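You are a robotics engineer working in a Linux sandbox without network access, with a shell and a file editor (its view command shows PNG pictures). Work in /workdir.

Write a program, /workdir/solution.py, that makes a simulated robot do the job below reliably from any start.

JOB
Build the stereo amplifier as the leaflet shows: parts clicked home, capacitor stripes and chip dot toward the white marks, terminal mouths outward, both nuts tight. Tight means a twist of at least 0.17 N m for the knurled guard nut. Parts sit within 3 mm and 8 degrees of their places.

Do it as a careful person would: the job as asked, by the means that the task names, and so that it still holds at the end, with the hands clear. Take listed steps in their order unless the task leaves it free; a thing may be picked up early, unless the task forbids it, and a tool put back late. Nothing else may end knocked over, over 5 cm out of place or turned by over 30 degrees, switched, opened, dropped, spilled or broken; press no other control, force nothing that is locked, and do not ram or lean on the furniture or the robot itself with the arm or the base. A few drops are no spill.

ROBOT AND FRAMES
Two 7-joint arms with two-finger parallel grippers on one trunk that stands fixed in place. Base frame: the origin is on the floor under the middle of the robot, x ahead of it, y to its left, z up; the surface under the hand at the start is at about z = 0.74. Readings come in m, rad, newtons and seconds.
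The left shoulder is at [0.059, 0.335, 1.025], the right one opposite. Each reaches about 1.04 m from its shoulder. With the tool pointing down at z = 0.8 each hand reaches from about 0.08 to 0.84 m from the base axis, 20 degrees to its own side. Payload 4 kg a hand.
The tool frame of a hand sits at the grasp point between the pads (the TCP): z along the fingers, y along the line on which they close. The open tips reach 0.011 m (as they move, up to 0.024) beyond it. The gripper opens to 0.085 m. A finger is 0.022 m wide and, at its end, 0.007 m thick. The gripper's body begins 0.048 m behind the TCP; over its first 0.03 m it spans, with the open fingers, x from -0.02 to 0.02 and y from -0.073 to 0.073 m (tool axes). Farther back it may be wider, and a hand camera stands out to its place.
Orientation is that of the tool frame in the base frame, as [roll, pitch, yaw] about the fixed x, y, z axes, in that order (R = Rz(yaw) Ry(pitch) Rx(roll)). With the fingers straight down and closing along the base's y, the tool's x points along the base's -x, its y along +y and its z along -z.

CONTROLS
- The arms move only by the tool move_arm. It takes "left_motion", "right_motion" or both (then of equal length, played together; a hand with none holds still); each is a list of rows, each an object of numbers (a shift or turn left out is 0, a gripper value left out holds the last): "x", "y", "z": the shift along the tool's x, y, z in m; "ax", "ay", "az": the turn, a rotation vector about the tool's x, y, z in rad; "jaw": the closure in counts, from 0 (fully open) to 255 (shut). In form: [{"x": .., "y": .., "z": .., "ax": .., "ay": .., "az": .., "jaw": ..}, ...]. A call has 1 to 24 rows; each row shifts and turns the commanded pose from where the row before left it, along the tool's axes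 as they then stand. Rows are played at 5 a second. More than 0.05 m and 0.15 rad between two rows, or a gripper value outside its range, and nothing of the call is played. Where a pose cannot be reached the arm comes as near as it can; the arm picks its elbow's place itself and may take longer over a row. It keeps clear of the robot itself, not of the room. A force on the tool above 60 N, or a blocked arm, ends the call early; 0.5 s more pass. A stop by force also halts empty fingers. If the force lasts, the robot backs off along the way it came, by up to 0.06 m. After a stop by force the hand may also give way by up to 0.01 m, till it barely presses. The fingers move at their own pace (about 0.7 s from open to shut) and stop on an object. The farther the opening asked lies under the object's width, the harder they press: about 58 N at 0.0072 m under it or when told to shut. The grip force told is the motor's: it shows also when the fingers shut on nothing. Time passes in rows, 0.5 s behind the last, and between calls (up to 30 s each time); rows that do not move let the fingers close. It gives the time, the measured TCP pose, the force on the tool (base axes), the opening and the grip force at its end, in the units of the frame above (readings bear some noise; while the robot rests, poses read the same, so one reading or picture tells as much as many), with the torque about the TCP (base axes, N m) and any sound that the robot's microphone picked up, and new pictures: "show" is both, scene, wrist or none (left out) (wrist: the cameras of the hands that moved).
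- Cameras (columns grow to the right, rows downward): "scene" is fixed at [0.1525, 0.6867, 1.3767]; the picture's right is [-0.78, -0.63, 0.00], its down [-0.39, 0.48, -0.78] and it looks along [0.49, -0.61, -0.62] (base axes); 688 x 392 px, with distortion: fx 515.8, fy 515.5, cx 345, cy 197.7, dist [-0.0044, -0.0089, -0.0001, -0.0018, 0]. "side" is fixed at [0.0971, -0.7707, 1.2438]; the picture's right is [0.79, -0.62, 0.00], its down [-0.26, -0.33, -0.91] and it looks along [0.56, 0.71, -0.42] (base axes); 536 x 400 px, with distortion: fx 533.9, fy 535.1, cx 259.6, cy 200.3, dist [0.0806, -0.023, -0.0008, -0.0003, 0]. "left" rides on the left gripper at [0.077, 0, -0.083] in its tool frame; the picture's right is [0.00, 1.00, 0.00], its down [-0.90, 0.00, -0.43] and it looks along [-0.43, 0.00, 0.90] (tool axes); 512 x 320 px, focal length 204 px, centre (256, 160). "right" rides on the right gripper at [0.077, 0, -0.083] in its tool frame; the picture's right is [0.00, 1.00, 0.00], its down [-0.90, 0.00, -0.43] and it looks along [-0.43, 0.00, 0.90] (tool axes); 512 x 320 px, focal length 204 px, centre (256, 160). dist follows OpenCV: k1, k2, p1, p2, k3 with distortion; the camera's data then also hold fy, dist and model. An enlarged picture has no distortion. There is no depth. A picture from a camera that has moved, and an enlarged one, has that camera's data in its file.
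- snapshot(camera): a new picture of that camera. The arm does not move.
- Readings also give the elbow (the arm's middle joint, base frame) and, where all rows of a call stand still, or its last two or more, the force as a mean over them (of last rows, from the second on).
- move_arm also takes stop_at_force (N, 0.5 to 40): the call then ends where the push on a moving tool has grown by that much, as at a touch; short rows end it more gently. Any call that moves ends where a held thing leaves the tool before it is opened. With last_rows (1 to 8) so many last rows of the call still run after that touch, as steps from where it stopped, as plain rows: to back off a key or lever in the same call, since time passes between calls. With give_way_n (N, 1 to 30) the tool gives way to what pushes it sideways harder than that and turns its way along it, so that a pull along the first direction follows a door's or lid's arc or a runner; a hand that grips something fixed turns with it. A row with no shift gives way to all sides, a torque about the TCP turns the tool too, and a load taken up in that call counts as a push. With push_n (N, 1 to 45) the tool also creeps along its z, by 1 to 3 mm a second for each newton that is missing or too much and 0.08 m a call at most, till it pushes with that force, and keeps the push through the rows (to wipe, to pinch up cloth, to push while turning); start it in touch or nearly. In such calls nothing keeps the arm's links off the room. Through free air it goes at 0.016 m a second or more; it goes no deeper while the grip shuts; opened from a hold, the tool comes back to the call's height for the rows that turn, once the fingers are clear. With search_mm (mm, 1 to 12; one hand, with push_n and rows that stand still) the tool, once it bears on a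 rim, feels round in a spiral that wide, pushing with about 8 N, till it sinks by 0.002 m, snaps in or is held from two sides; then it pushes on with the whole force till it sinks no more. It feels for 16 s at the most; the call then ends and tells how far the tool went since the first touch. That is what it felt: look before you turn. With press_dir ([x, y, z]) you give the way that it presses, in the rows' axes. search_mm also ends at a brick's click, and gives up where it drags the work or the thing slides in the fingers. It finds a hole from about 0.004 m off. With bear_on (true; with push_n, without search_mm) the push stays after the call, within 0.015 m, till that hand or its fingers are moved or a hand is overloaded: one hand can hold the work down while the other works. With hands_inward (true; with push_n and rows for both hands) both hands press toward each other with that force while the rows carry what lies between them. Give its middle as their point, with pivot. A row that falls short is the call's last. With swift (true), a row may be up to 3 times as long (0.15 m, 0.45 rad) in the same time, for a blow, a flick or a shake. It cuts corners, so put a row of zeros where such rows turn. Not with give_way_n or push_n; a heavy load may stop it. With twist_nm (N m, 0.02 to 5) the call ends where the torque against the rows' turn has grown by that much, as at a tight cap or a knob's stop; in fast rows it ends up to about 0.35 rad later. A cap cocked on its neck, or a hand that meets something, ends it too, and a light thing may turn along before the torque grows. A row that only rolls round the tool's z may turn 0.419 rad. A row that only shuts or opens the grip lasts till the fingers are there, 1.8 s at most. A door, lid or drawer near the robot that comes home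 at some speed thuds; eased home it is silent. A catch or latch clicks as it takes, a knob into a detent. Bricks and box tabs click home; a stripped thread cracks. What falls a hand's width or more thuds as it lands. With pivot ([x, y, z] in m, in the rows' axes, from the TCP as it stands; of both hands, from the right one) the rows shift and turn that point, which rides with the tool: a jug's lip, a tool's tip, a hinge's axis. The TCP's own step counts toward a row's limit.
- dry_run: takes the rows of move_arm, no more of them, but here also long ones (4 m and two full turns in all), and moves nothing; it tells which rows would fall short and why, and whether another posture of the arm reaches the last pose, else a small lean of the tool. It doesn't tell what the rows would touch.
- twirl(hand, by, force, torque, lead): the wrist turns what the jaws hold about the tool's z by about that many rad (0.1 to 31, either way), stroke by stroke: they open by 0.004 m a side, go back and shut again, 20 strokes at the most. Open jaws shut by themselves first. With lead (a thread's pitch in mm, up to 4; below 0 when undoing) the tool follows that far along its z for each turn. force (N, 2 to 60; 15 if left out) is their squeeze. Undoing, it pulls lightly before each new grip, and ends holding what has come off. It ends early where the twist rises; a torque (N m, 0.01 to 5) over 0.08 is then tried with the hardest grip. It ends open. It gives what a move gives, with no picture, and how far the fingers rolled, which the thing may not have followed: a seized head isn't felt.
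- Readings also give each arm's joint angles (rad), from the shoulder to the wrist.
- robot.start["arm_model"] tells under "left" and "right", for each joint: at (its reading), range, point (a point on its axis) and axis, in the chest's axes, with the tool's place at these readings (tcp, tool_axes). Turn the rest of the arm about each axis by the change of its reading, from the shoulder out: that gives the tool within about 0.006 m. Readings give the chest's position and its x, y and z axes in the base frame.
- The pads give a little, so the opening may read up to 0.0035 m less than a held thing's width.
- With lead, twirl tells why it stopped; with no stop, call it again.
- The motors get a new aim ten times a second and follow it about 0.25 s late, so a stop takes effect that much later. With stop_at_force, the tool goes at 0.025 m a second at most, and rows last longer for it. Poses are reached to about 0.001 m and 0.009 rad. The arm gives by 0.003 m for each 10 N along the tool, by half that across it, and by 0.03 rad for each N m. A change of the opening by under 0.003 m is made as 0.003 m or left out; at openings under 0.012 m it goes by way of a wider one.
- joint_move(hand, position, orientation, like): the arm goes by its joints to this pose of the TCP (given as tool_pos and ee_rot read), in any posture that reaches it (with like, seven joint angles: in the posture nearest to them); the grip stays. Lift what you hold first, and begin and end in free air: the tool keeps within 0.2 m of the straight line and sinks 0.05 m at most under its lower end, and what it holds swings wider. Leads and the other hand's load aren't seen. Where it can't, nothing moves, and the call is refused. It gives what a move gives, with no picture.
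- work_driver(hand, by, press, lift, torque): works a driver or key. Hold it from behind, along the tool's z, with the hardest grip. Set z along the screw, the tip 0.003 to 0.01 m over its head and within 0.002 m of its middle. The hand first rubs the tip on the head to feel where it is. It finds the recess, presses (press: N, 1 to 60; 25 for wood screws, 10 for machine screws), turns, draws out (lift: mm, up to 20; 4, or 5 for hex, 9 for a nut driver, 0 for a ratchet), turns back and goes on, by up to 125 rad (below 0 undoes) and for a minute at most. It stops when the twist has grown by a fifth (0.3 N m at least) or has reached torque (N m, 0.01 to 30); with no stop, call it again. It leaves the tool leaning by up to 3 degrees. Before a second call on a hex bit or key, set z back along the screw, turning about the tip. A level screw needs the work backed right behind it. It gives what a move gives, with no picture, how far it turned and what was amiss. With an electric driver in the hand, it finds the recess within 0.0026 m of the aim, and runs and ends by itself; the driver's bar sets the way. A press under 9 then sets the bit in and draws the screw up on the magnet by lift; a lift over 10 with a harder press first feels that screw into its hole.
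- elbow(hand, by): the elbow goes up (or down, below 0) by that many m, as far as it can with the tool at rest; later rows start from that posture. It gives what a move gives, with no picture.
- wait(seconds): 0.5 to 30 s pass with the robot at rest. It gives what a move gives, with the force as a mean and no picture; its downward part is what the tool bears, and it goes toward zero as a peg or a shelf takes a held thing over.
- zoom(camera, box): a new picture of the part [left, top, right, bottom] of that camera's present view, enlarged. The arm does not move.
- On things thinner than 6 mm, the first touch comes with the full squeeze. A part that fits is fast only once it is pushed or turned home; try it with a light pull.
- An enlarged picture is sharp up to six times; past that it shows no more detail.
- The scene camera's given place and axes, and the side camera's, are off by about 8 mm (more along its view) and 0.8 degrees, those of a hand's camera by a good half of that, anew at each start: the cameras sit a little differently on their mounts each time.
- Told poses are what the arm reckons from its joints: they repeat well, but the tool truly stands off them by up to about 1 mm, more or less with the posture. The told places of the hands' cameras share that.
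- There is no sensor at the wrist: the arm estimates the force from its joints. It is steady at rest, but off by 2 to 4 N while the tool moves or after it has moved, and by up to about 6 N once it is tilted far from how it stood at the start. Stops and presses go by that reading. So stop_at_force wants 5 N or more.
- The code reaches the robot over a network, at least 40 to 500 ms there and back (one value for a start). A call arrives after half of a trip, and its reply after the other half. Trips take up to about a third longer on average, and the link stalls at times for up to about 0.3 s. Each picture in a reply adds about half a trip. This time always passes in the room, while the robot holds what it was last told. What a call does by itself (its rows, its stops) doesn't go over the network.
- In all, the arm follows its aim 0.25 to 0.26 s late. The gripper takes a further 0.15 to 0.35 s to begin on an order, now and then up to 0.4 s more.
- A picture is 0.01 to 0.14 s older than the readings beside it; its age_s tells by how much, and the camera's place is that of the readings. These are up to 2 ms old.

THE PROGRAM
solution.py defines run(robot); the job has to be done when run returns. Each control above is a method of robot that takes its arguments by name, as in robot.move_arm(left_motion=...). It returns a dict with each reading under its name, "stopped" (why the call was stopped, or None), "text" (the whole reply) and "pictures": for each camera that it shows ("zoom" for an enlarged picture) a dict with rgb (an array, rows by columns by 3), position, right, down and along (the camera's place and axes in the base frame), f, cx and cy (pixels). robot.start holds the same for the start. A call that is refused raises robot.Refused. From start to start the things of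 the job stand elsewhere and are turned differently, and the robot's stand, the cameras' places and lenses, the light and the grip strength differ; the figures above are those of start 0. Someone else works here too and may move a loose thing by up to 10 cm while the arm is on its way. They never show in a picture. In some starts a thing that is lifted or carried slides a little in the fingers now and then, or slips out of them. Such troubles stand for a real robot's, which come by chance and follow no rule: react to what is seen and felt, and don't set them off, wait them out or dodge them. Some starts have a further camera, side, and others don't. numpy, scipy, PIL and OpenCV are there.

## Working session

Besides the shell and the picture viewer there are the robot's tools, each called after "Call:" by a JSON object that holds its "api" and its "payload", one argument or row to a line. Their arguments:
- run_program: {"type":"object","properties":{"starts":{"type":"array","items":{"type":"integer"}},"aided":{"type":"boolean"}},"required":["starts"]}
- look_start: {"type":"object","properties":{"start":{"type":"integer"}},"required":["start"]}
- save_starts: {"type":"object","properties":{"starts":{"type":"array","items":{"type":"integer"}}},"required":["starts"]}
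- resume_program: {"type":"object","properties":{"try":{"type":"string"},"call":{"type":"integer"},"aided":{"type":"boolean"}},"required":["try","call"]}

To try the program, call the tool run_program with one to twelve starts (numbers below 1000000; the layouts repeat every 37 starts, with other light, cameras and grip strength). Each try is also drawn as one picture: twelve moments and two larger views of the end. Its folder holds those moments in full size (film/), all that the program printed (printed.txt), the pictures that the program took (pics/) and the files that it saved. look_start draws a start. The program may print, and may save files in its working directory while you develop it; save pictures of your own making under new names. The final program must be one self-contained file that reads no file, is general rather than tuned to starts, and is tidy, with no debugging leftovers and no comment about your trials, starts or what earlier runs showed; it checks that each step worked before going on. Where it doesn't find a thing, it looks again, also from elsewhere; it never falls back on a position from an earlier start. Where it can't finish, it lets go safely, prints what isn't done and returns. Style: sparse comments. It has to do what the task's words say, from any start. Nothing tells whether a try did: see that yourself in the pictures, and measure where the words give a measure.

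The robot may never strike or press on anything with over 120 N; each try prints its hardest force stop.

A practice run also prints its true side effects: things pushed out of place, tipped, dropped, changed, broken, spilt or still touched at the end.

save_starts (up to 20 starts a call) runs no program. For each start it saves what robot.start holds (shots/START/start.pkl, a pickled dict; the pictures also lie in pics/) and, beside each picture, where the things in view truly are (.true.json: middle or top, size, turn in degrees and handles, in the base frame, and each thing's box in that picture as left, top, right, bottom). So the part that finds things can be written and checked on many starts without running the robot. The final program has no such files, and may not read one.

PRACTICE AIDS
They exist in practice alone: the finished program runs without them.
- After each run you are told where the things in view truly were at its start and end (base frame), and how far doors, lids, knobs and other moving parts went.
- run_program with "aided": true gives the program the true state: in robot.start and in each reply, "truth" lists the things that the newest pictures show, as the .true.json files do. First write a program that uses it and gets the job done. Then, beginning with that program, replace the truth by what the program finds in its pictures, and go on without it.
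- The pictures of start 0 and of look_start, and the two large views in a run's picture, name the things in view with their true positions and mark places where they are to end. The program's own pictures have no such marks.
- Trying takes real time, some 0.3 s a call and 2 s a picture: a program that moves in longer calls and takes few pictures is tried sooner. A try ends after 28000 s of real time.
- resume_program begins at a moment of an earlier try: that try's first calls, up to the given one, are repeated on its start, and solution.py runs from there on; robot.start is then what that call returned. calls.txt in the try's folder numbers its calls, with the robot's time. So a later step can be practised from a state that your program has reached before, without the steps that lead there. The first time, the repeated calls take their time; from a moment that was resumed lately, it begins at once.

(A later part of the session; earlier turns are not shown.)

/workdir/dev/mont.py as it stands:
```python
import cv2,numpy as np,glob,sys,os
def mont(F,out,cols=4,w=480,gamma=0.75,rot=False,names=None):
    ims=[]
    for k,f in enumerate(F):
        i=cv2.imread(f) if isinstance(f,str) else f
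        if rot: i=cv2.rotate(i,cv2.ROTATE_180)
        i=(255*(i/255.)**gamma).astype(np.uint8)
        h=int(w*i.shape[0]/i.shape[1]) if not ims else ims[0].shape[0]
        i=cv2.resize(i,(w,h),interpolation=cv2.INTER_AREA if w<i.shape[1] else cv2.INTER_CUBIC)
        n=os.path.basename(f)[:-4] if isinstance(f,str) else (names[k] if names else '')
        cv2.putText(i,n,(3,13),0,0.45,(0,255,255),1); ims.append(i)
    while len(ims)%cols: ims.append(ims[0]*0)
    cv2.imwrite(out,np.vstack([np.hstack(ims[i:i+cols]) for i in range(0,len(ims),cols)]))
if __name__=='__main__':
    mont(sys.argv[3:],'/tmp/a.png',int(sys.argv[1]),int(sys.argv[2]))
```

View /tmp/b.png

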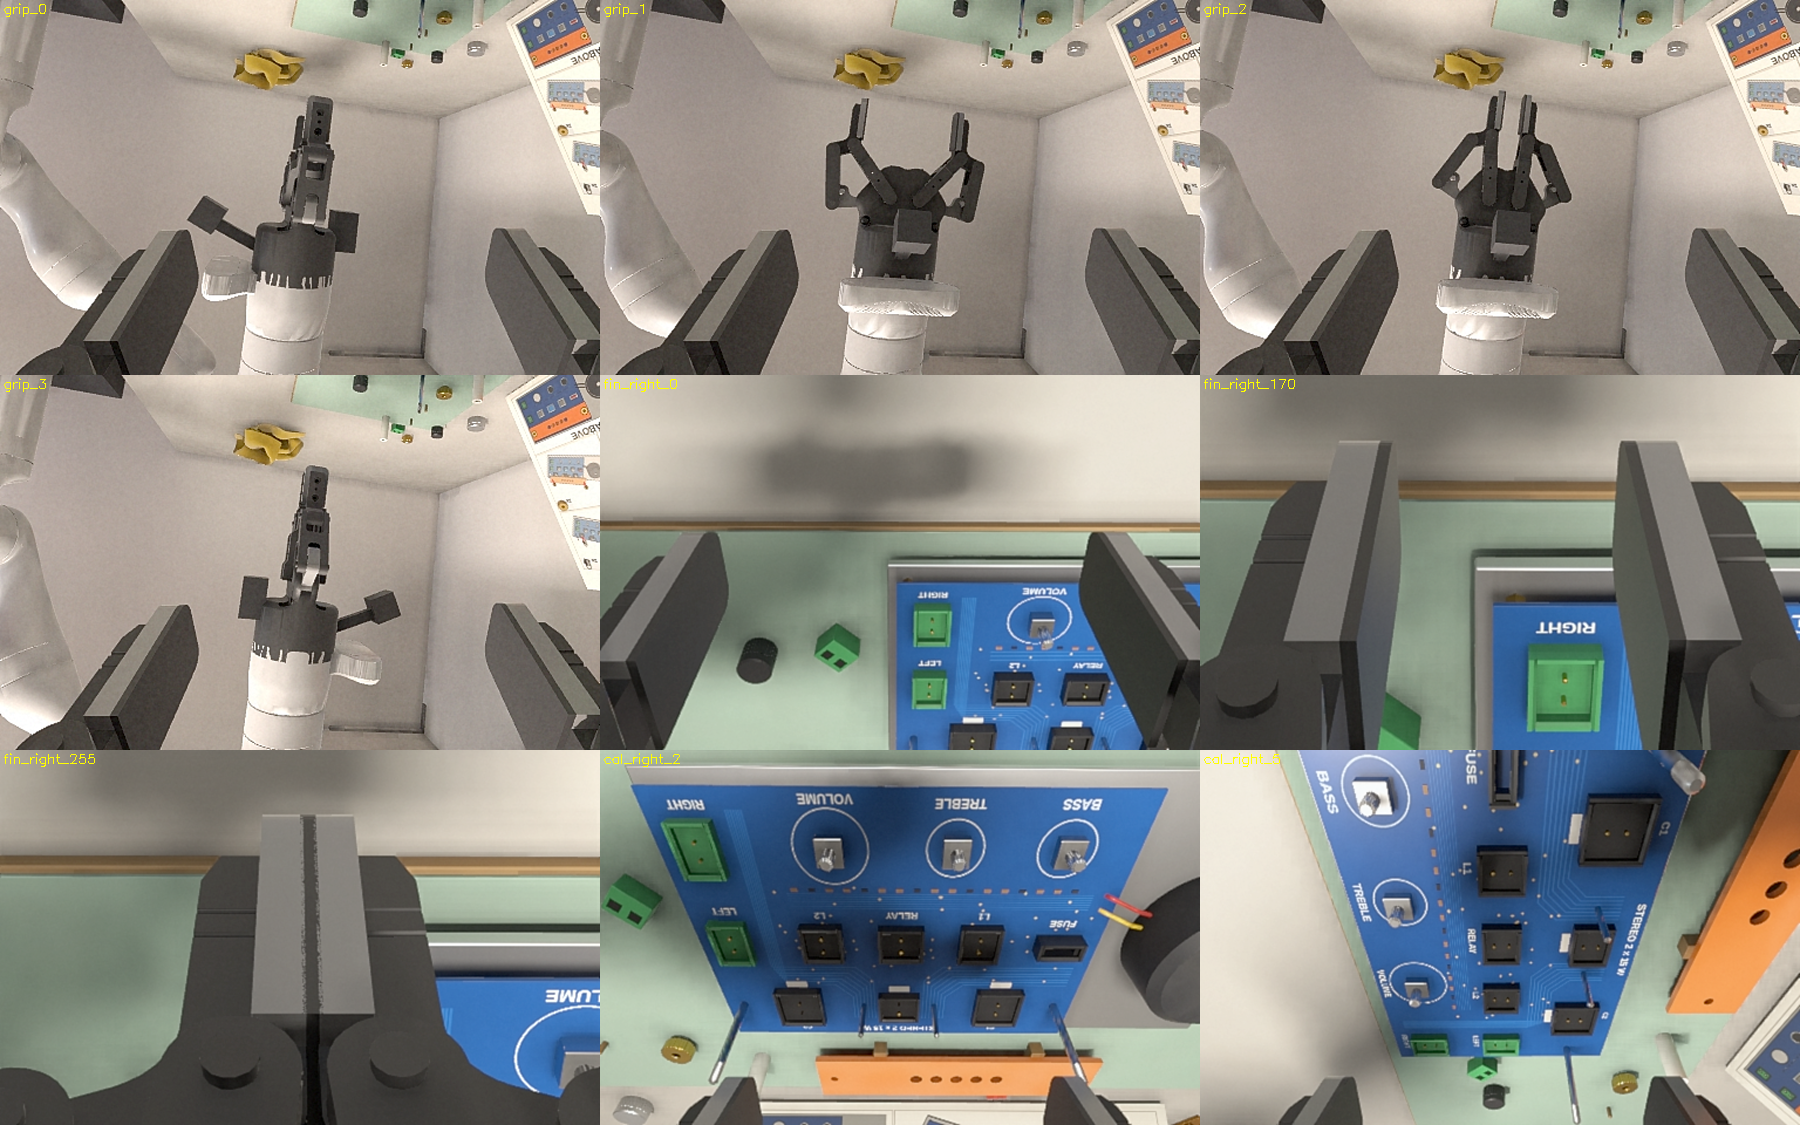

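View /tmp/a.png

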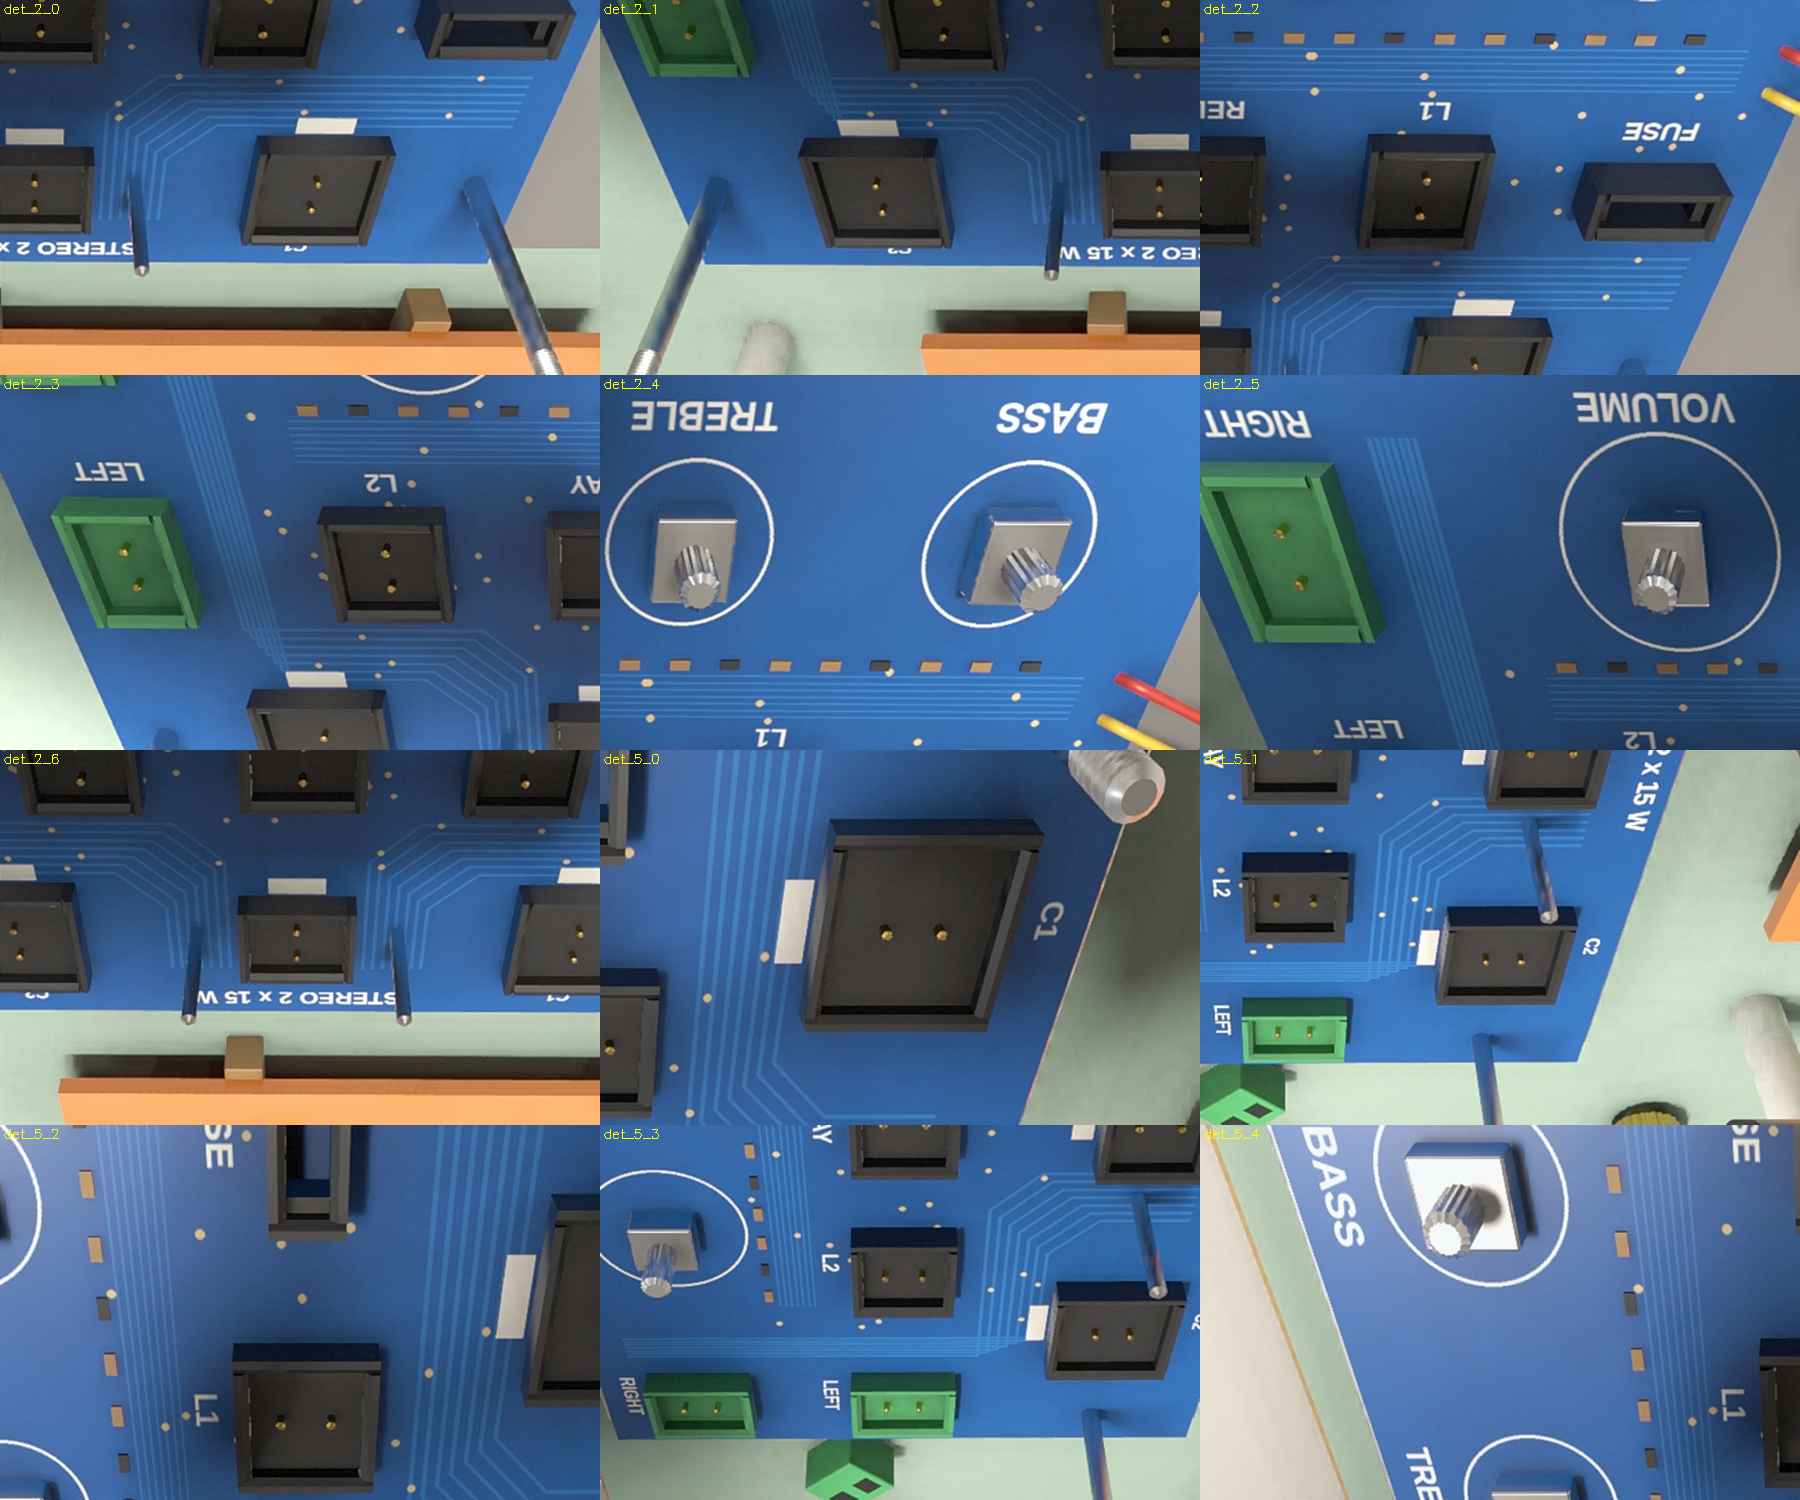

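```bash
cd /workdir/dev; cat > ba0.py <<'EOF'
import pickle,glob,numpy as np,cv2,sys
from scipy.optimize import least_squares
from scipy.spatial.transform import Rotation as Rot
run=sys.argv[1]
def load(n): return pickle.load(open(f'/workdir/runs/{run}/{n}.pkl','rb'))
def camR(p):
    R=np.stack([p['right'],p['down'],p['along']],1); return Rot.from_matrix(R).as_matrix()
def cam(p,x):
    R=camR(p); return R@Rot.from_rotvec(x[3:6]).as_matrix(), p['position']+R@x[:3]
def back(p,x,uv,z):
    R,t=cam(p,x); d=np.c_[(uv[:,0]+.5-p['cx'])/p['f'],(uv[:,1]+.5-p['cy'])/p['f'],np.ones(len(uv))]@R.T
    return t+d*((z-t[2])/d[:,2])[:,None]
def rect(p,x,z,c,s=4000,W=0.30,H=0.2):
    R,t=cam(p,x)
    j,i=np.meshgrid(np.arange(int(W*s)),np.arange(int(H*s)))
    X=np.stack([c[0]+H/2-(i+.5)/s,c[1]+W/2-(j+.5)/s,0*i+z],-1)
    d=(X-t)@R
    return cv2.remap(p['rgb'],(p['cx']-.5+p['f']*d[...,0]/d[...,2]).astype('f'),(p['cy']-.5+p['f']*d[...,1]/d[...,2]).astype('f'),cv2.INTER_CUBIC)
c=np.array([0.571,0.005]);out={}
for h in ('right','left'):
    P=[load(f'cal_{h}_{k}') for k in range(9)]
    x=np.r_[np.zeros(6),0.762]
    for it in range(2):
        sift=cv2.SIFT_create(); K=[]
        for p in P:
            g=cv2.cvtColor(rect(p,x,x[6],c,3000),cv2.COLOR_RGB2GRAY)
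            m=np.zeros_like(g); m[80:520,130:770]=255
            kp,de=sift.detectAndCompute(g,m); pt=np.array([k.pt for k in kp])
            X=np.c_[c[0]+.1-(pt[:,1]+.5)/3000,c[1]+.15-(pt[:,0]+.5)/3000,0*pt[:,0]+x[6]]
            R,t=cam(p,x); d=(X-t)@R
            K.append((np.c_[p['cx']-.5+p['f']*d[:,0]/d[:,2],p['cy']-.5+p['f']*d[:,1]/d[:,2]],de,X))
        M=[]
        for a in range(9):
            for b in range(a):
                ms=cv2.BFMatcher(crossCheck=True).match(K[a][1],K[b][1])
                i=np.array([m.queryIdx for m in ms]);j=np.array([m.trainIdx for m in ms])
                ok=np.linalg.norm(K[a][2][i]-K[b][2][j],axis=1)<0.015;i,j=i[ok],j[ok]
                if len(i)<12: continue
                Hm,inl=cv2.findHomography(K[a][2][i,:2]*1e3,K[b][2][j,:2]*1e3,cv2.RANSAC,0.4); inl=inl[:,0]>0
                M.append((a,b,K[a][0][i[inl]],K[b][0][j[inl]]))
        f=lambda x:np.concatenate([(back(P[a],x,u,x[6])-back(P[b],x,v,x[6]))[:,:2].ravel() for a,b,u,v in M])*1e3
        r=least_squares(f,x,loss='soft_l1',f_scale=0.3,x_scale=1e-3); x=r.x
    print(h,(x[:3]*1e3).round(2),np.degrees(x[3:6]).round(3),x[6],np.sqrt(np.mean(r.fun**2)),len(M))
    out[h]=x
    if h=='right':
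        im=rect(P[1],x,x[6],c,6000)[...,::-1].copy()
        for k in range(-150,151,10):
            u=int((0.15-k*1e-3)*6000); cv2.line(im,(u,0),(u,12),(0,0,255),1); cv2.putText(im,str(k),(u-12,26),0,0.4,(0,0,255))
        for k in range(-100,101,10):
            u=int((0.1-k*1e-3)*6000); cv2.line(im,(0,u),(12,u),(0,0,255),1); cv2.putText(im,str(k),(14,u+4),0,0.4,(0,0,255))
        cv2.imwrite('/tmp/a.png',im)
pickle.dump(out,open(f'/workdir/runs/{run}/ba0.pkl','wb'))
EOF
python3 ba0.py 005_start8;python3 ba0.py 005_start10
```

```text
right [ 2.9  -2.8   2.26] [-0.07  -0.338 -0.028] 0.7687667208268112 0.23673290714435144 36
left [-5.64 -4.96 12.  ] [ 0.01  -0.226  0.28 ] 0.7673836042476607 0.21781666094868268 36
right [-1.97  1.3   4.4 ] [-0.125  0.49  -0.2  ] 0.7679562400181215 0.19875375776137572 36
left [ 0.25 -1.44  7.2 ] [ 0.147 -0.537  0.575] 0.7680629320380452 0.23456763312452514 36
```

View /tmp/a.png

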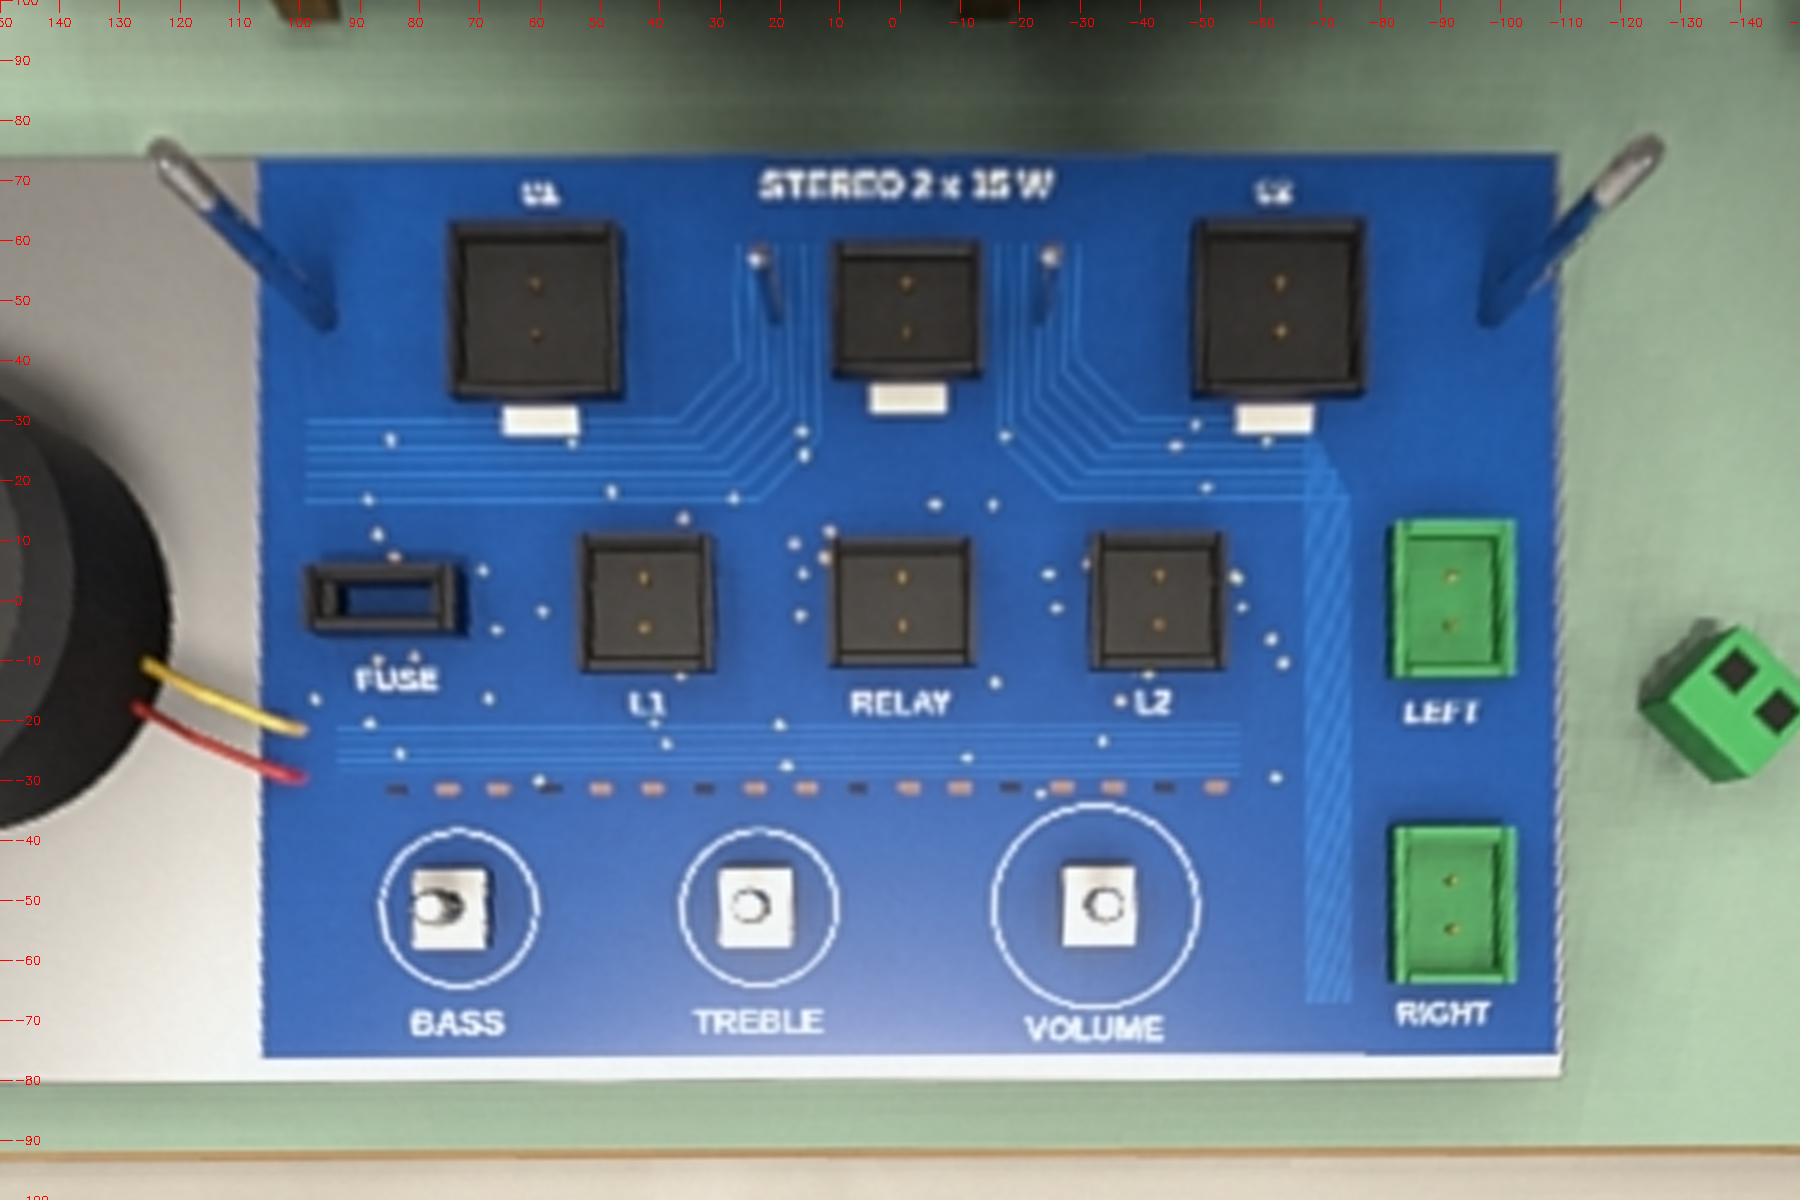

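```bash
mkdir -p /workdir/src; cd /workdir/src; cat > a_geometry.py <<'EOF'
"""Builds the stereo amplifier of the leaflet with two arms and their hand cameras."""
import itertools
import re

import cv2
import numpy as np
from scipy.spatial.transform import Rotation

MM = 1e-3
DEG = np.pi / 180
EX, EY, EZ = np.eye(3)
HANDS = ("left", "right")


# ---------------------------------------------------------------- geometry

def unit(v):
    return v / np.maximum(np.linalg.norm(v, axis=-1, keepdims=True), 1e-12)


def turn(vector):
    return cv2.Rodrigues(np.asarray(vector, float))[0]


def turn_vector(R):
    return Rotation.from_matrix(R).as_rotvec()


def turn_onto(a, b):
    """The shortest turn that takes direction a to direction b."""
    axis = np.cross(a, b)
    if np.linalg.norm(axis) < 1e-9:
        axis = np.cross(a, EX if abs(a[0]) < 0.9 else EY)
    return turn(unit(axis) * angle(a, b))


def angle(a, b):
    return float(np.arccos(np.clip(np.dot(unit(a), unit(b)), -1, 1)))


def frame(R=None, p=(0, 0, 0)):
    T = np.eye(4)
    if R is not None:
        T[:3, :3] = R
    T[:3, 3] = p
    return T


def inverse(T):
    return frame(T[:3, :3].T, -T[:3, :3].T @ T[:3, 3])


def apply(T, points):
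    return np.asarray(points) @ T[:3, :3].T + T[:3, 3]


def shifted(T, shift):
    return frame(T[:3, :3], T[:3, 3] + shift)


def nudged(T, step):
    """T after a shift step[:3] and a turn step[3:] in its own axes."""
    return T @ frame(turn(step[3:]), step[:3])


def gap(A, B):
    """The step that takes A to B, as nudged() wants it."""
    D = inverse(A) @ B
    return np.r_[D[:3, 3], turn_vector(D[:3, :3])]


def spin(yaw):
    return turn(EZ * yaw)


DOWN = np.diag([-1.0, 1.0, -1.0])


def oblong(width, depth, x=0.0, y=0.0):
    return np.array([[1, -1], [1, 1], [-1, 1], [-1, -1]]) * [width / 2, depth / 2] + [x, y]


def circle(radius, x=0.0, y=0.0, corners=24):
    a = (np.arange(corners) + 0.5) * 2 * np.pi / corners
    return np.c_[np.cos(a), np.sin(a)] * radius * 2 / (1 + np.cos(np.pi / corners)) + [x, y]


def inside(outline, points):
    """Which of the plane points lie in a convex outline."""
    side = np.roll(outline, -1, 0) - outline
    d = points[:, None] - outline
    cross = side[:, 0] * d[..., 1] - side[:, 1] * d[..., 0]
    return (cross >= 0).all(1) | (cross <= 0).all(1)


class Shape:
    """Convex solids with flat marks on them; built in mm, kept in m."""

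    def __init__(self):
        self.solids, self.faces, self.marks, self.lines, self.corners = [], [], [], [], []

    def prism(self, outline, z0, z1, paint, top=None, taper=None, traced="bst"):
        """traced names the edges to look for in pictures: bottom, sides, top."""
        n = len(outline)
        low = np.c_[outline, np.full(n, z0)] * MM
        high = np.c_[outline if taper is None else taper, np.full(n, z1)] * MM
        normals = unit(np.cross(np.roll(low, -1, 0) - low, high - low))
        for i in range(n):
            j = (i + 1) % n
            self.faces.append((np.array([low[i], low[j], high[j], high[i]]), normals[i], paint))
            if "b" in traced:
                self.lines.append((low[i], low[j], normals[i], -EZ, False))
            if "t" in traced:
                self.lines.append((high[i], high[j], normals[i], EZ, False))
            if "s" in traced:
                self.lines.append((low[j], high[j], normals[i], normals[j], n > 8))
        self.faces += [(low, -EZ, paint), (high, EZ, top or paint)]
        keep = slice(None, None, 2 if n > 12 else 1)
        offsets = np.r_[(normals * low).sum(1)[keep], -z0 * MM, z1 * MM]
        self.solids.append((np.vstack([normals[keep], -EZ, EZ]), offsets - (n > 12) * 0.04 * np.ptp(low[:, 0])))
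        self.corners.append(np.vstack([low, high]))
        return self

    def mark(self, outline, axis, level, paint, facing=1, traced=True):
        """A patch in the plane where coordinate `axis` equals level."""
        points = np.insert(np.asarray(outline, float), axis, level, axis=1) * MM
        normal = np.eye(3)[axis] * facing
        self.marks.append((np.delete(points, axis, 1), axis, level * MM, normal, paint))
        if traced:
            self.lines += [(a, b, normal, normal, False) for a, b in zip(points, np.roll(points, -1, 0))]
        return self

    def finish(self, spacing=1.2):
        rows = []
        for a, b, n1, n2, smooth in self.lines:
            count = max(1, int(np.linalg.norm(b - a) / (spacing * MM)))
            rows += [np.r_[a + (b - a) * (k + 0.5) / count, unit(b - a), n1, n2, smooth] for k in range(count)]
        rows = np.array(rows).reshape(-1, 13)
        self.edge, self.tangent, self.side1, self.side2 = np.split(rows[:, :12], 4, axis=1)
        self.smooth = rows[:, 12] > 0
        self.hull = np.vstack(self.corners)
        self.low, self.high = self.hull.min(0), self.hull.max(0)
        self.middle = (self.low + self.high) / 2
        self.radius = np.linalg.norm(self.hull - self.middle, axis=1).max()
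        return self

    def hides(self, points, eye, margin=-0.1 * MM):
        """Which points the solids hide from the eye; both in the shape's frame."""
        hidden = np.zeros(len(points), bool)
        for normals, offsets in self.solids:
            start = points @ normals.T - offsets - margin
            rate = (eye - points) @ normals.T
            cut = -start / np.where(np.abs(rate) < 1e-12, 1e-12, rate)
            enter = np.where(rate < 0, cut, 0).max(1)
            leave = np.where(rate >= 0, cut, 1).min(1)
            hidden |= enter < leave
        return hidden

    def visible_edges(self, eye):
        """Indices of the edge points seen from the eye, and which of them are outline."""
        ray = unit(eye - self.edge)
        a, b = (ray * self.side1).sum(1), (ray * self.side2).sum(1)
        outline = (a > 0) != (b > 0)
        index = np.flatnonzero(outline | ((np.minimum(a, b) > 0.08) & ~self.smooth))
        index = index[~self.hides(self.edge[index], eye)]
        return index, outline[index]
EOF
cat > c_fit.py <<'EOF'


# ---------------------------------------------------------------- pictures and edge fits

class View:
    """A picture of a hand camera, with the place that the camera was told to have."""

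    def __init__(self, picture, hand=None, opening=None):
        self.rgb = np.asarray(picture["rgb"])
        self.f = float(picture["f"])
        self.centre = np.array([picture["cx"], picture["cy"]]) - 0.5
        self.size = np.array(self.rgb.shape[1::-1])
        axes = np.stack([picture["right"], picture["down"], picture["along"]], 1)
        self.told = frame(Rotation.from_matrix(axes).as_matrix(), picture["position"])
        self.pose = self.told
        self.hand, self.opening = hand, opening
        self.screens = []
        self._slopes = None

    @property
    def slopes(self):
        if self._slopes is None:
            image = cv2.GaussianBlur(self.rgb.astype(np.float32), (0, 0), 0.9)
            image /= max(np.percentile(image, 75), 25.0)
            self._slopes = [cv2.Sobel(image, -1, dx, 1 - dx, scale=1 / 8) for dx in (1, 0)]
        return self._slopes

    def project(self, points):
        local = (np.asarray(points) - self.pose[:3, 3]) @ self.pose[:3, :3]
        return self.centre + self.f * local[..., :2] / np.maximum(local[..., 2:], 1e-3)

    def onto_level(self, pixels, z):
        pixels = np.asarray(pixels, float)
        rays = np.concatenate([(pixels - self.centre) / self.f, np.ones_like(pixels[..., :1])], -1) @ self.pose[:3, :3].T
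        return self.pose[:3, 3] + rays * (z - self.pose[2, 3]) / np.minimum(rays[..., 2:], -1e-3)

    def scale(self, point):
        """Pixels per metre at a point."""
        return self.f / max((point - self.pose[:3, 3]) @ self.pose[:3, 2], 1e-3)

    def shows(self, points, border=3, screens=()):
        """Which points lie in the picture with no known thing before them."""
        pixels = self.project(points)
        seen = ((pixels > border) & (pixels < self.size - 1 - border)).all(-1)
        for shape, pose in [*self.screens, *screens]:
            back = inverse(pose)
            seen[seen] = ~shape.hides(apply(back, points[seen]), apply(back, self.pose[:3, 3]), 0.3 * MM)
        return seen


def sample(image, pixels):
    pixels = np.asarray(pixels, np.float32)
    return cv2.remap(image, pixels[..., 0], pixels[..., 1], cv2.INTER_LINEAR, borderMode=cv2.BORDER_REPLICATE)


class Edges:
    """The visible edge points of a shape in a view, each matched to an edge in the picture."""

    def __init__(self, view, shape, pose, reach, screens=()):
        index, outline = shape.visible_edges(apply(inverse(pose), view.pose[:3, 3]))
        seen = view.shows(apply(pose, shape.edge[index]), screens=screens)
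        self.view, self.index, self.outline = view, index[seen], outline[seen]
        self.points = shape.edge[self.index]
        self.normals = self.found = np.zeros((0, 2))
        self.strength = self.scale = np.zeros(0)
        if len(self.points):
            self.match(pose, shape.tangent[self.index], reach)

    def match(self, pose, tangents, reach):
        view = self.view
        world = apply(pose, self.points)
        pixels = view.project(world)
        along = unit(view.project(apply(pose, self.points + tangents * 1e-4)) - pixels)
        self.normals = along @ np.array([[0.0, 1.0], [-1.0, 0.0]])
        self.scale = view.f / np.maximum((world - view.pose[:3, 3]) @ view.pose[:3, 2], 1e-2)
        span = max(2.0, reach * np.median(self.scale))
        steps = np.arange(-np.ceil(span) - 1, np.ceil(span) + 2)
        at = pixels[:, None] + steps[:, None] * self.normals[:, None]
        gx, gy = (sample(image, at) for image in view.slopes)
        nx, ny = self.normals[:, 0, None, None], self.normals[:, 1, None, None]
        across = np.linalg.norm(gx * nx + gy * ny, axis=2)
        clean = np.maximum(across - np.linalg.norm(gy * nx - gx * ny, axis=2), 0)[:, 1:-1]
        before, here, after = across[:, :-2], across[:, 1:-1], across[:, 2:]
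        strength = np.where((here >= before) & (here > after), clean ** 2 / (clean ** 2 + 0.018 ** 2), 0)
        best = (strength * (0.5 + clean) * np.exp(-(steps[1:-1] / span) ** 2)).argmax(1)
        pick = np.arange(len(best)), best
        bend = np.minimum(before[pick] - 2 * here[pick] + after[pick], -1e-6)
        offset = steps[1:-1][best] + np.clip(0.5 * (before[pick] - after[pick]) / bend, -0.5, 0.5)
        self.found = pixels + offset[:, None] * self.normals
        self.strength = strength[pick]

    def misses(self, pose):
        """How far each matched edge lies from the shape's, in m at the shape."""
        pixels = self.view.project(apply(pose, self.points))
        return ((self.found - pixels) * self.normals).sum(1) / self.scale

    def rates(self, pose):
        """How the edges move in the picture with a step of the shape, and of the camera."""
        relative = inverse(self.view.pose) @ pose
        local = apply(relative, self.points)
        way = np.c_[self.normals, -(self.normals * local[:, :2]).sum(1) / np.maximum(local[:, 2], 1e-2)]
        own = way @ relative[:3, :3]
        return np.c_[own, np.cross(self.points, own)], -np.c_[way, np.cross(local, way)]

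    def weights(self, pose, tolerance):
        tolerance = np.maximum(tolerance, 0.6 / self.scale)
        return self.strength / (1 + (self.misses(pose) / tolerance) ** 2) ** 2 / (0.2 * MM) ** 2

    def support(self, pose, tolerance=0.35 * MM):
        tolerance = np.maximum(tolerance, 1.2 / self.scale)
        return self.strength * np.exp(-0.5 * (self.misses(pose) / tolerance) ** 2)


def stiffness(shift, tilt):
    return np.diag(1 / np.r_[np.broadcast_to(shift, 3), np.broadcast_to(tilt, 3)] ** 2)


def fit(views, shape, pose, reaches=(2, 1.2, 0.8, 0.5), prior=None, screens=()):
    """Moves the shape till its edges lie on those of the views. prior is (pose, stiffness)."""
    damping = stiffness(2 * MM, 0.15)
    for reach in reaches:
        matches = [Edges(view, shape, pose, reach * MM, screens) for view in views]
        for tolerance in (0.8, 0.5, 0.35):
            H, g = damping.copy(), np.zeros(6)
            if prior is not None:
                H += prior[1]
                g += prior[1] @ gap(pose, prior[0])
            for edges in matches:
                J, w = edges.rates(pose)[0], edges.weights(pose, reach * MM * tolerance)
                H += J.T @ (J * w[:, None])
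                g += J.T @ (w * edges.misses(pose))
            pose = nudged(pose, np.linalg.solve(H, g))
    support = np.concatenate([edges.support(pose) for edges in matches])
    return pose, float(support.sum() / max(len(support), 20))
EOF
cat > ../dev/build.py <<'EOF'
import glob,sys
src=''.join(open(f).read() for f in sorted(glob.glob('/workdir/src/[a-y]_*.py')))
open('/workdir/dev/S.py','w').write(src)
if len(sys.argv)>1:
    open('/workdir/solution.py','w').write(src+''.join(open(f).read() for f in sys.argv[1:] if f!='final'))
EOF
cd ../dev; python3 build.py; cat > dv.py <<'EOF'
from S import *
import pickle,glob
def load(run,n): return pickle.load(open(f'/workdir/runs/{run}/{n}.pkl','rb'))
def draw(view,items,scale=2,crop=None,gamma=1):
    im=cv2.resize((255*(view.rgb[...,::-1]/255.)**gamma).astype(np.uint8),None,fx=scale,fy=scale,interpolation=cv2.INTER_CUBIC)
    for k,(shape,pose) in enumerate(items):
        e=Edges(view,shape,pose,0.6*MM)
        if not len(e.points): continue
        for p,s in zip(view.project(apply(pose,e.points)),e.support(pose)):
            cv2.circle(im,tuple(int(x) for x in np.round(((p+.5)*scale-.5)*8)),6,(0,255,0) if s>.4 else (0,0,255),-1,cv2.LINE_AA,3)
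    if crop is not None:
        c=((view.project(crop[0])+.5)*scale).astype(int); r=int(crop[1]*view.scale(crop[0])*scale)
        im=cv2.getRectSubPix(im,(2*r,2*r),tuple(map(float,c)))
    return im
def fit_params(make,p0,groups,free,iters=(1.5,1.0,0.7,0.5,0.4,0.4),sig=2.0):
    """groups: list of [views,pose]; joint GN on params and poses"""
    p=dict(p0)
    for reach in iters:
        sh=make(p); alt={}
        for k in free:
            for d in (1e-3,-1e-3):
                a=make({**p,k:p[k]+d})
                if len(a.edge)==len(sh.edge): alt[k]=(a.edge-sh.edge)/d; break
        n=len(free); A=np.eye(n)/sig**2; b=np.zeros(n); keep=[]
        for G in groups:
            G[1],_=fit(G[0],sh,G[1],(reach,),prior=G[2] if len(G)>2 else None)
            H=np.zeros((6+n,6+n)); g=np.zeros(6+n); H[:6,:6]+=stiffness(2*MM,.15)
            if len(G)>2: H[:6,:6]+=G[2][1]
            for v in G[0]:
                e=Edges(v,sh,G[1],reach*MM)
                if not len(e.points): continue
                J=e.rates(G[1])[0]; J=np.c_[J,np.stack([(J[:,:3]*alt[k][e.index]).sum(1) for k in free],1)]
                w=e.weights(G[1],reach*MM*.5); H+=J.T@(J*w[:,None]); g+=J.T@(w*e.misses(G[1]))
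            K=np.linalg.solve(H[:6,:6],np.c_[H[:6,6:],g[:6]])
            A+=H[6:,6:]-H[6:,:6]@K[:,:-1]; b+=g[6:]-H[6:,:6]@K[:,-1]; keep.append(K)
        d=np.linalg.solve(A,b)
        for k,x in zip(free,d): p[k]+=x
        for G,K in zip(groups,keep): G[1]=nudged(G[1],K[:,-1]-K[:,:-1]@d)
    sd=np.sqrt(np.diag(np.linalg.inv(A)))
    print(' '.join(f'{k}={p[k]:.2f}'+(f'(±{s:.2f})' if s>.05 else '') for k,s in zip(free,sd)))
    return p
EOF
cat > fitboard.py <<'EOF'
from dv import *
from mont import mont
P=dict(L=216,W=150,xb=48.5,ycap=61,ypin=22,ypost=97,xm=0,yf=85,yl1=43,yr=1,yl2=-41,yt=-89,xt2=-50,xf=-50.3,yb=75,ytr=25,yv=-31,ychip=0,
 wcap=28,wchx=21,wchy=25,wl=22,wrx=20.5,wry=24,wtx=25.5,wty=19.5,wfx=11,wfy=25,hs=5,hcap=5,hf=10,ht=5,mx=5,my=13,mxc=30.7,mxch=34.2,mh=.2,r1=13.2,r2=17.2,rw=.7,px=13,py=12,ph=6,
 sx=-30.7,sy=85.6,sp=8.5,sw=2,sl=4,sh=.5,rs=3,hsh=18,rpost=2.5,hpost=59,rpin=1.4,hpin=25,xt1=0,xl=0,xfu=0,xpost=48.5,xpin=48.5,xchip=48.5,tap=2,rtip=1.3)
def make(p):
    g=type('P',(),p); s=Shape()
    s.prism(oblong(g.W,g.L),-1.6,0,'blue',traced='t')
    for x,y,w,d,h in [(g.xb,g.ycap,g.wcap,g.wcap,g.hcap),(g.xb,-g.ycap,g.wcap,g.wcap,g.hcap),(g.xchip,g.ychip,g.wchx,g.wchy,g.hs),(g.xl,g.yl1,g.wl,g.wl,g.hs),(g.xl,g.yl2,g.wl,g.wl,g.hs),(g.xm,g.yr,g.wrx,g.wry,g.hs),(g.xt1,g.yt,g.wtx,g.wty,g.ht),(g.xt2,g.yt,g.wtx,g.wty,g.ht),(g.xfu,g.yf,g.wfx,g.wfy,g.hf)]:
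        s.prism(oblong(w,d,x,y),0,h,'black')
    for x,y in [(g.mxc,g.ycap),(g.mxc,-g.ycap),(g.mxch,g.ychip)]: s.mark(oblong(g.mx,g.my,x,y),2,g.mh,'white')
    for y,r in [(g.yb,g.r1),(g.ytr,g.r1),(g.yv,g.r2)]:
        s.prism(oblong(g.px,g.py,g.xf,y),0,g.ph,'silver',traced='t')
        s.prism(circle(g.rs,g.xf,y,12),g.ph,g.hsh,'silver',traced='s')
        s.prism(circle(g.rs,g.xf,y,12),g.hsh,g.hsh+1,'silver',taper=circle(g.rs-1,g.xf,y,12),traced='t')
    for k in range(17): s.mark(oblong(g.sw,g.sl,g.sx,g.sy-k*g.sp),2,g.sh,'x')
    for sg in (1,-1):
        s.prism(circle(g.rpost,g.xpost,sg*g.ypost,12),0,g.hpost-g.tap,'silver',traced='s')
        s.prism(circle(g.rpost,g.xpost,sg*g.ypost,12),g.hpost-g.tap,g.hpost,'silver',taper=circle(g.rtip,g.xpost,sg*g.ypost,12),traced='t')
        s.prism(circle(g.rpin,g.xpin,sg*g.ypin,12),0,g.hpin,'silver',traced='st')
    return s.finish(1.5)
if __name__=='__main__':
  groups=[];VV=[]
  for run in ('005_start8','005_start10'):
    ba=load(run,'ba0')
    for f in sorted(glob.glob(f'/workdir/runs/{run}/cal_*.pkl')+glob.glob(f'/workdir/runs/{run}/det_*.pkl')):
        h='left' if 'left' in f else 'right'
        v=View(pickle.load(open(f,'rb'))); v.pose=nudged(v.told,ba[h][:6]); v.name=f.split('/')[-1][:-4]; v.run=run
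        VV.append(v)
    for k in range(9):
      for h in HANDS:
        vs=[v for v in VV if v.run==run and (v.name==f'cal_{h}_{k}' or (h=='right' and v.name.startswith(f'det_{k}_')))]
        T=frame(p=[.571,.0033+(0 if h=='right' else .0015),.768])
        T,s=fit(vs,make(P),T,(5,3,2,1.2))
        groups.append([vs,T])
  free=[k for k in P if k not in('L','W')]
  p=fit_params(make,P,groups,free,iters=(2,1.5,1.2,1.0,0.7,0.5,0.4,0.4))
  pickle.dump(p,open('board_p.pkl','wb'))
  sh=make(p)
  for G in groups[18:]: print(G[0][0].name,(G[1][:3,3]*1e3).round(2),(turn_vector(G[1][:3,:3])/DEG).round(2),round(fit(G[0],sh,G[1],(.5,))[1],2))
  G=groups[18+5]
  mont([draw(v,[(sh,G[1])]) for v in [G[0][i] for i in (0,1,3,5)]],'/tmp/a.png',2,900,1)
EOF
time python3 fitboard.py
```

```text
Traceback (most recent call last):
  File "/workdir/dev/fitboard.py", line 37, in <module>
    p=fit_params(make,P,groups,free,iters=(2,1.5,1.2,1.0,0.7,0.5,0.4,0.4))
  File "/workdir/dev/dv.py", line 32, in fit_params
    J=e.rates(G[1])[0]; J=np.c_[J,np.stack([(J[:,:3]*alt[k][e.index]).sum(1) for k in free],1)]
                                                     ~~~^^^
KeyError: 'py'

real	0m11.650s
user	0m11.110s
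sys	0m0.587s
```

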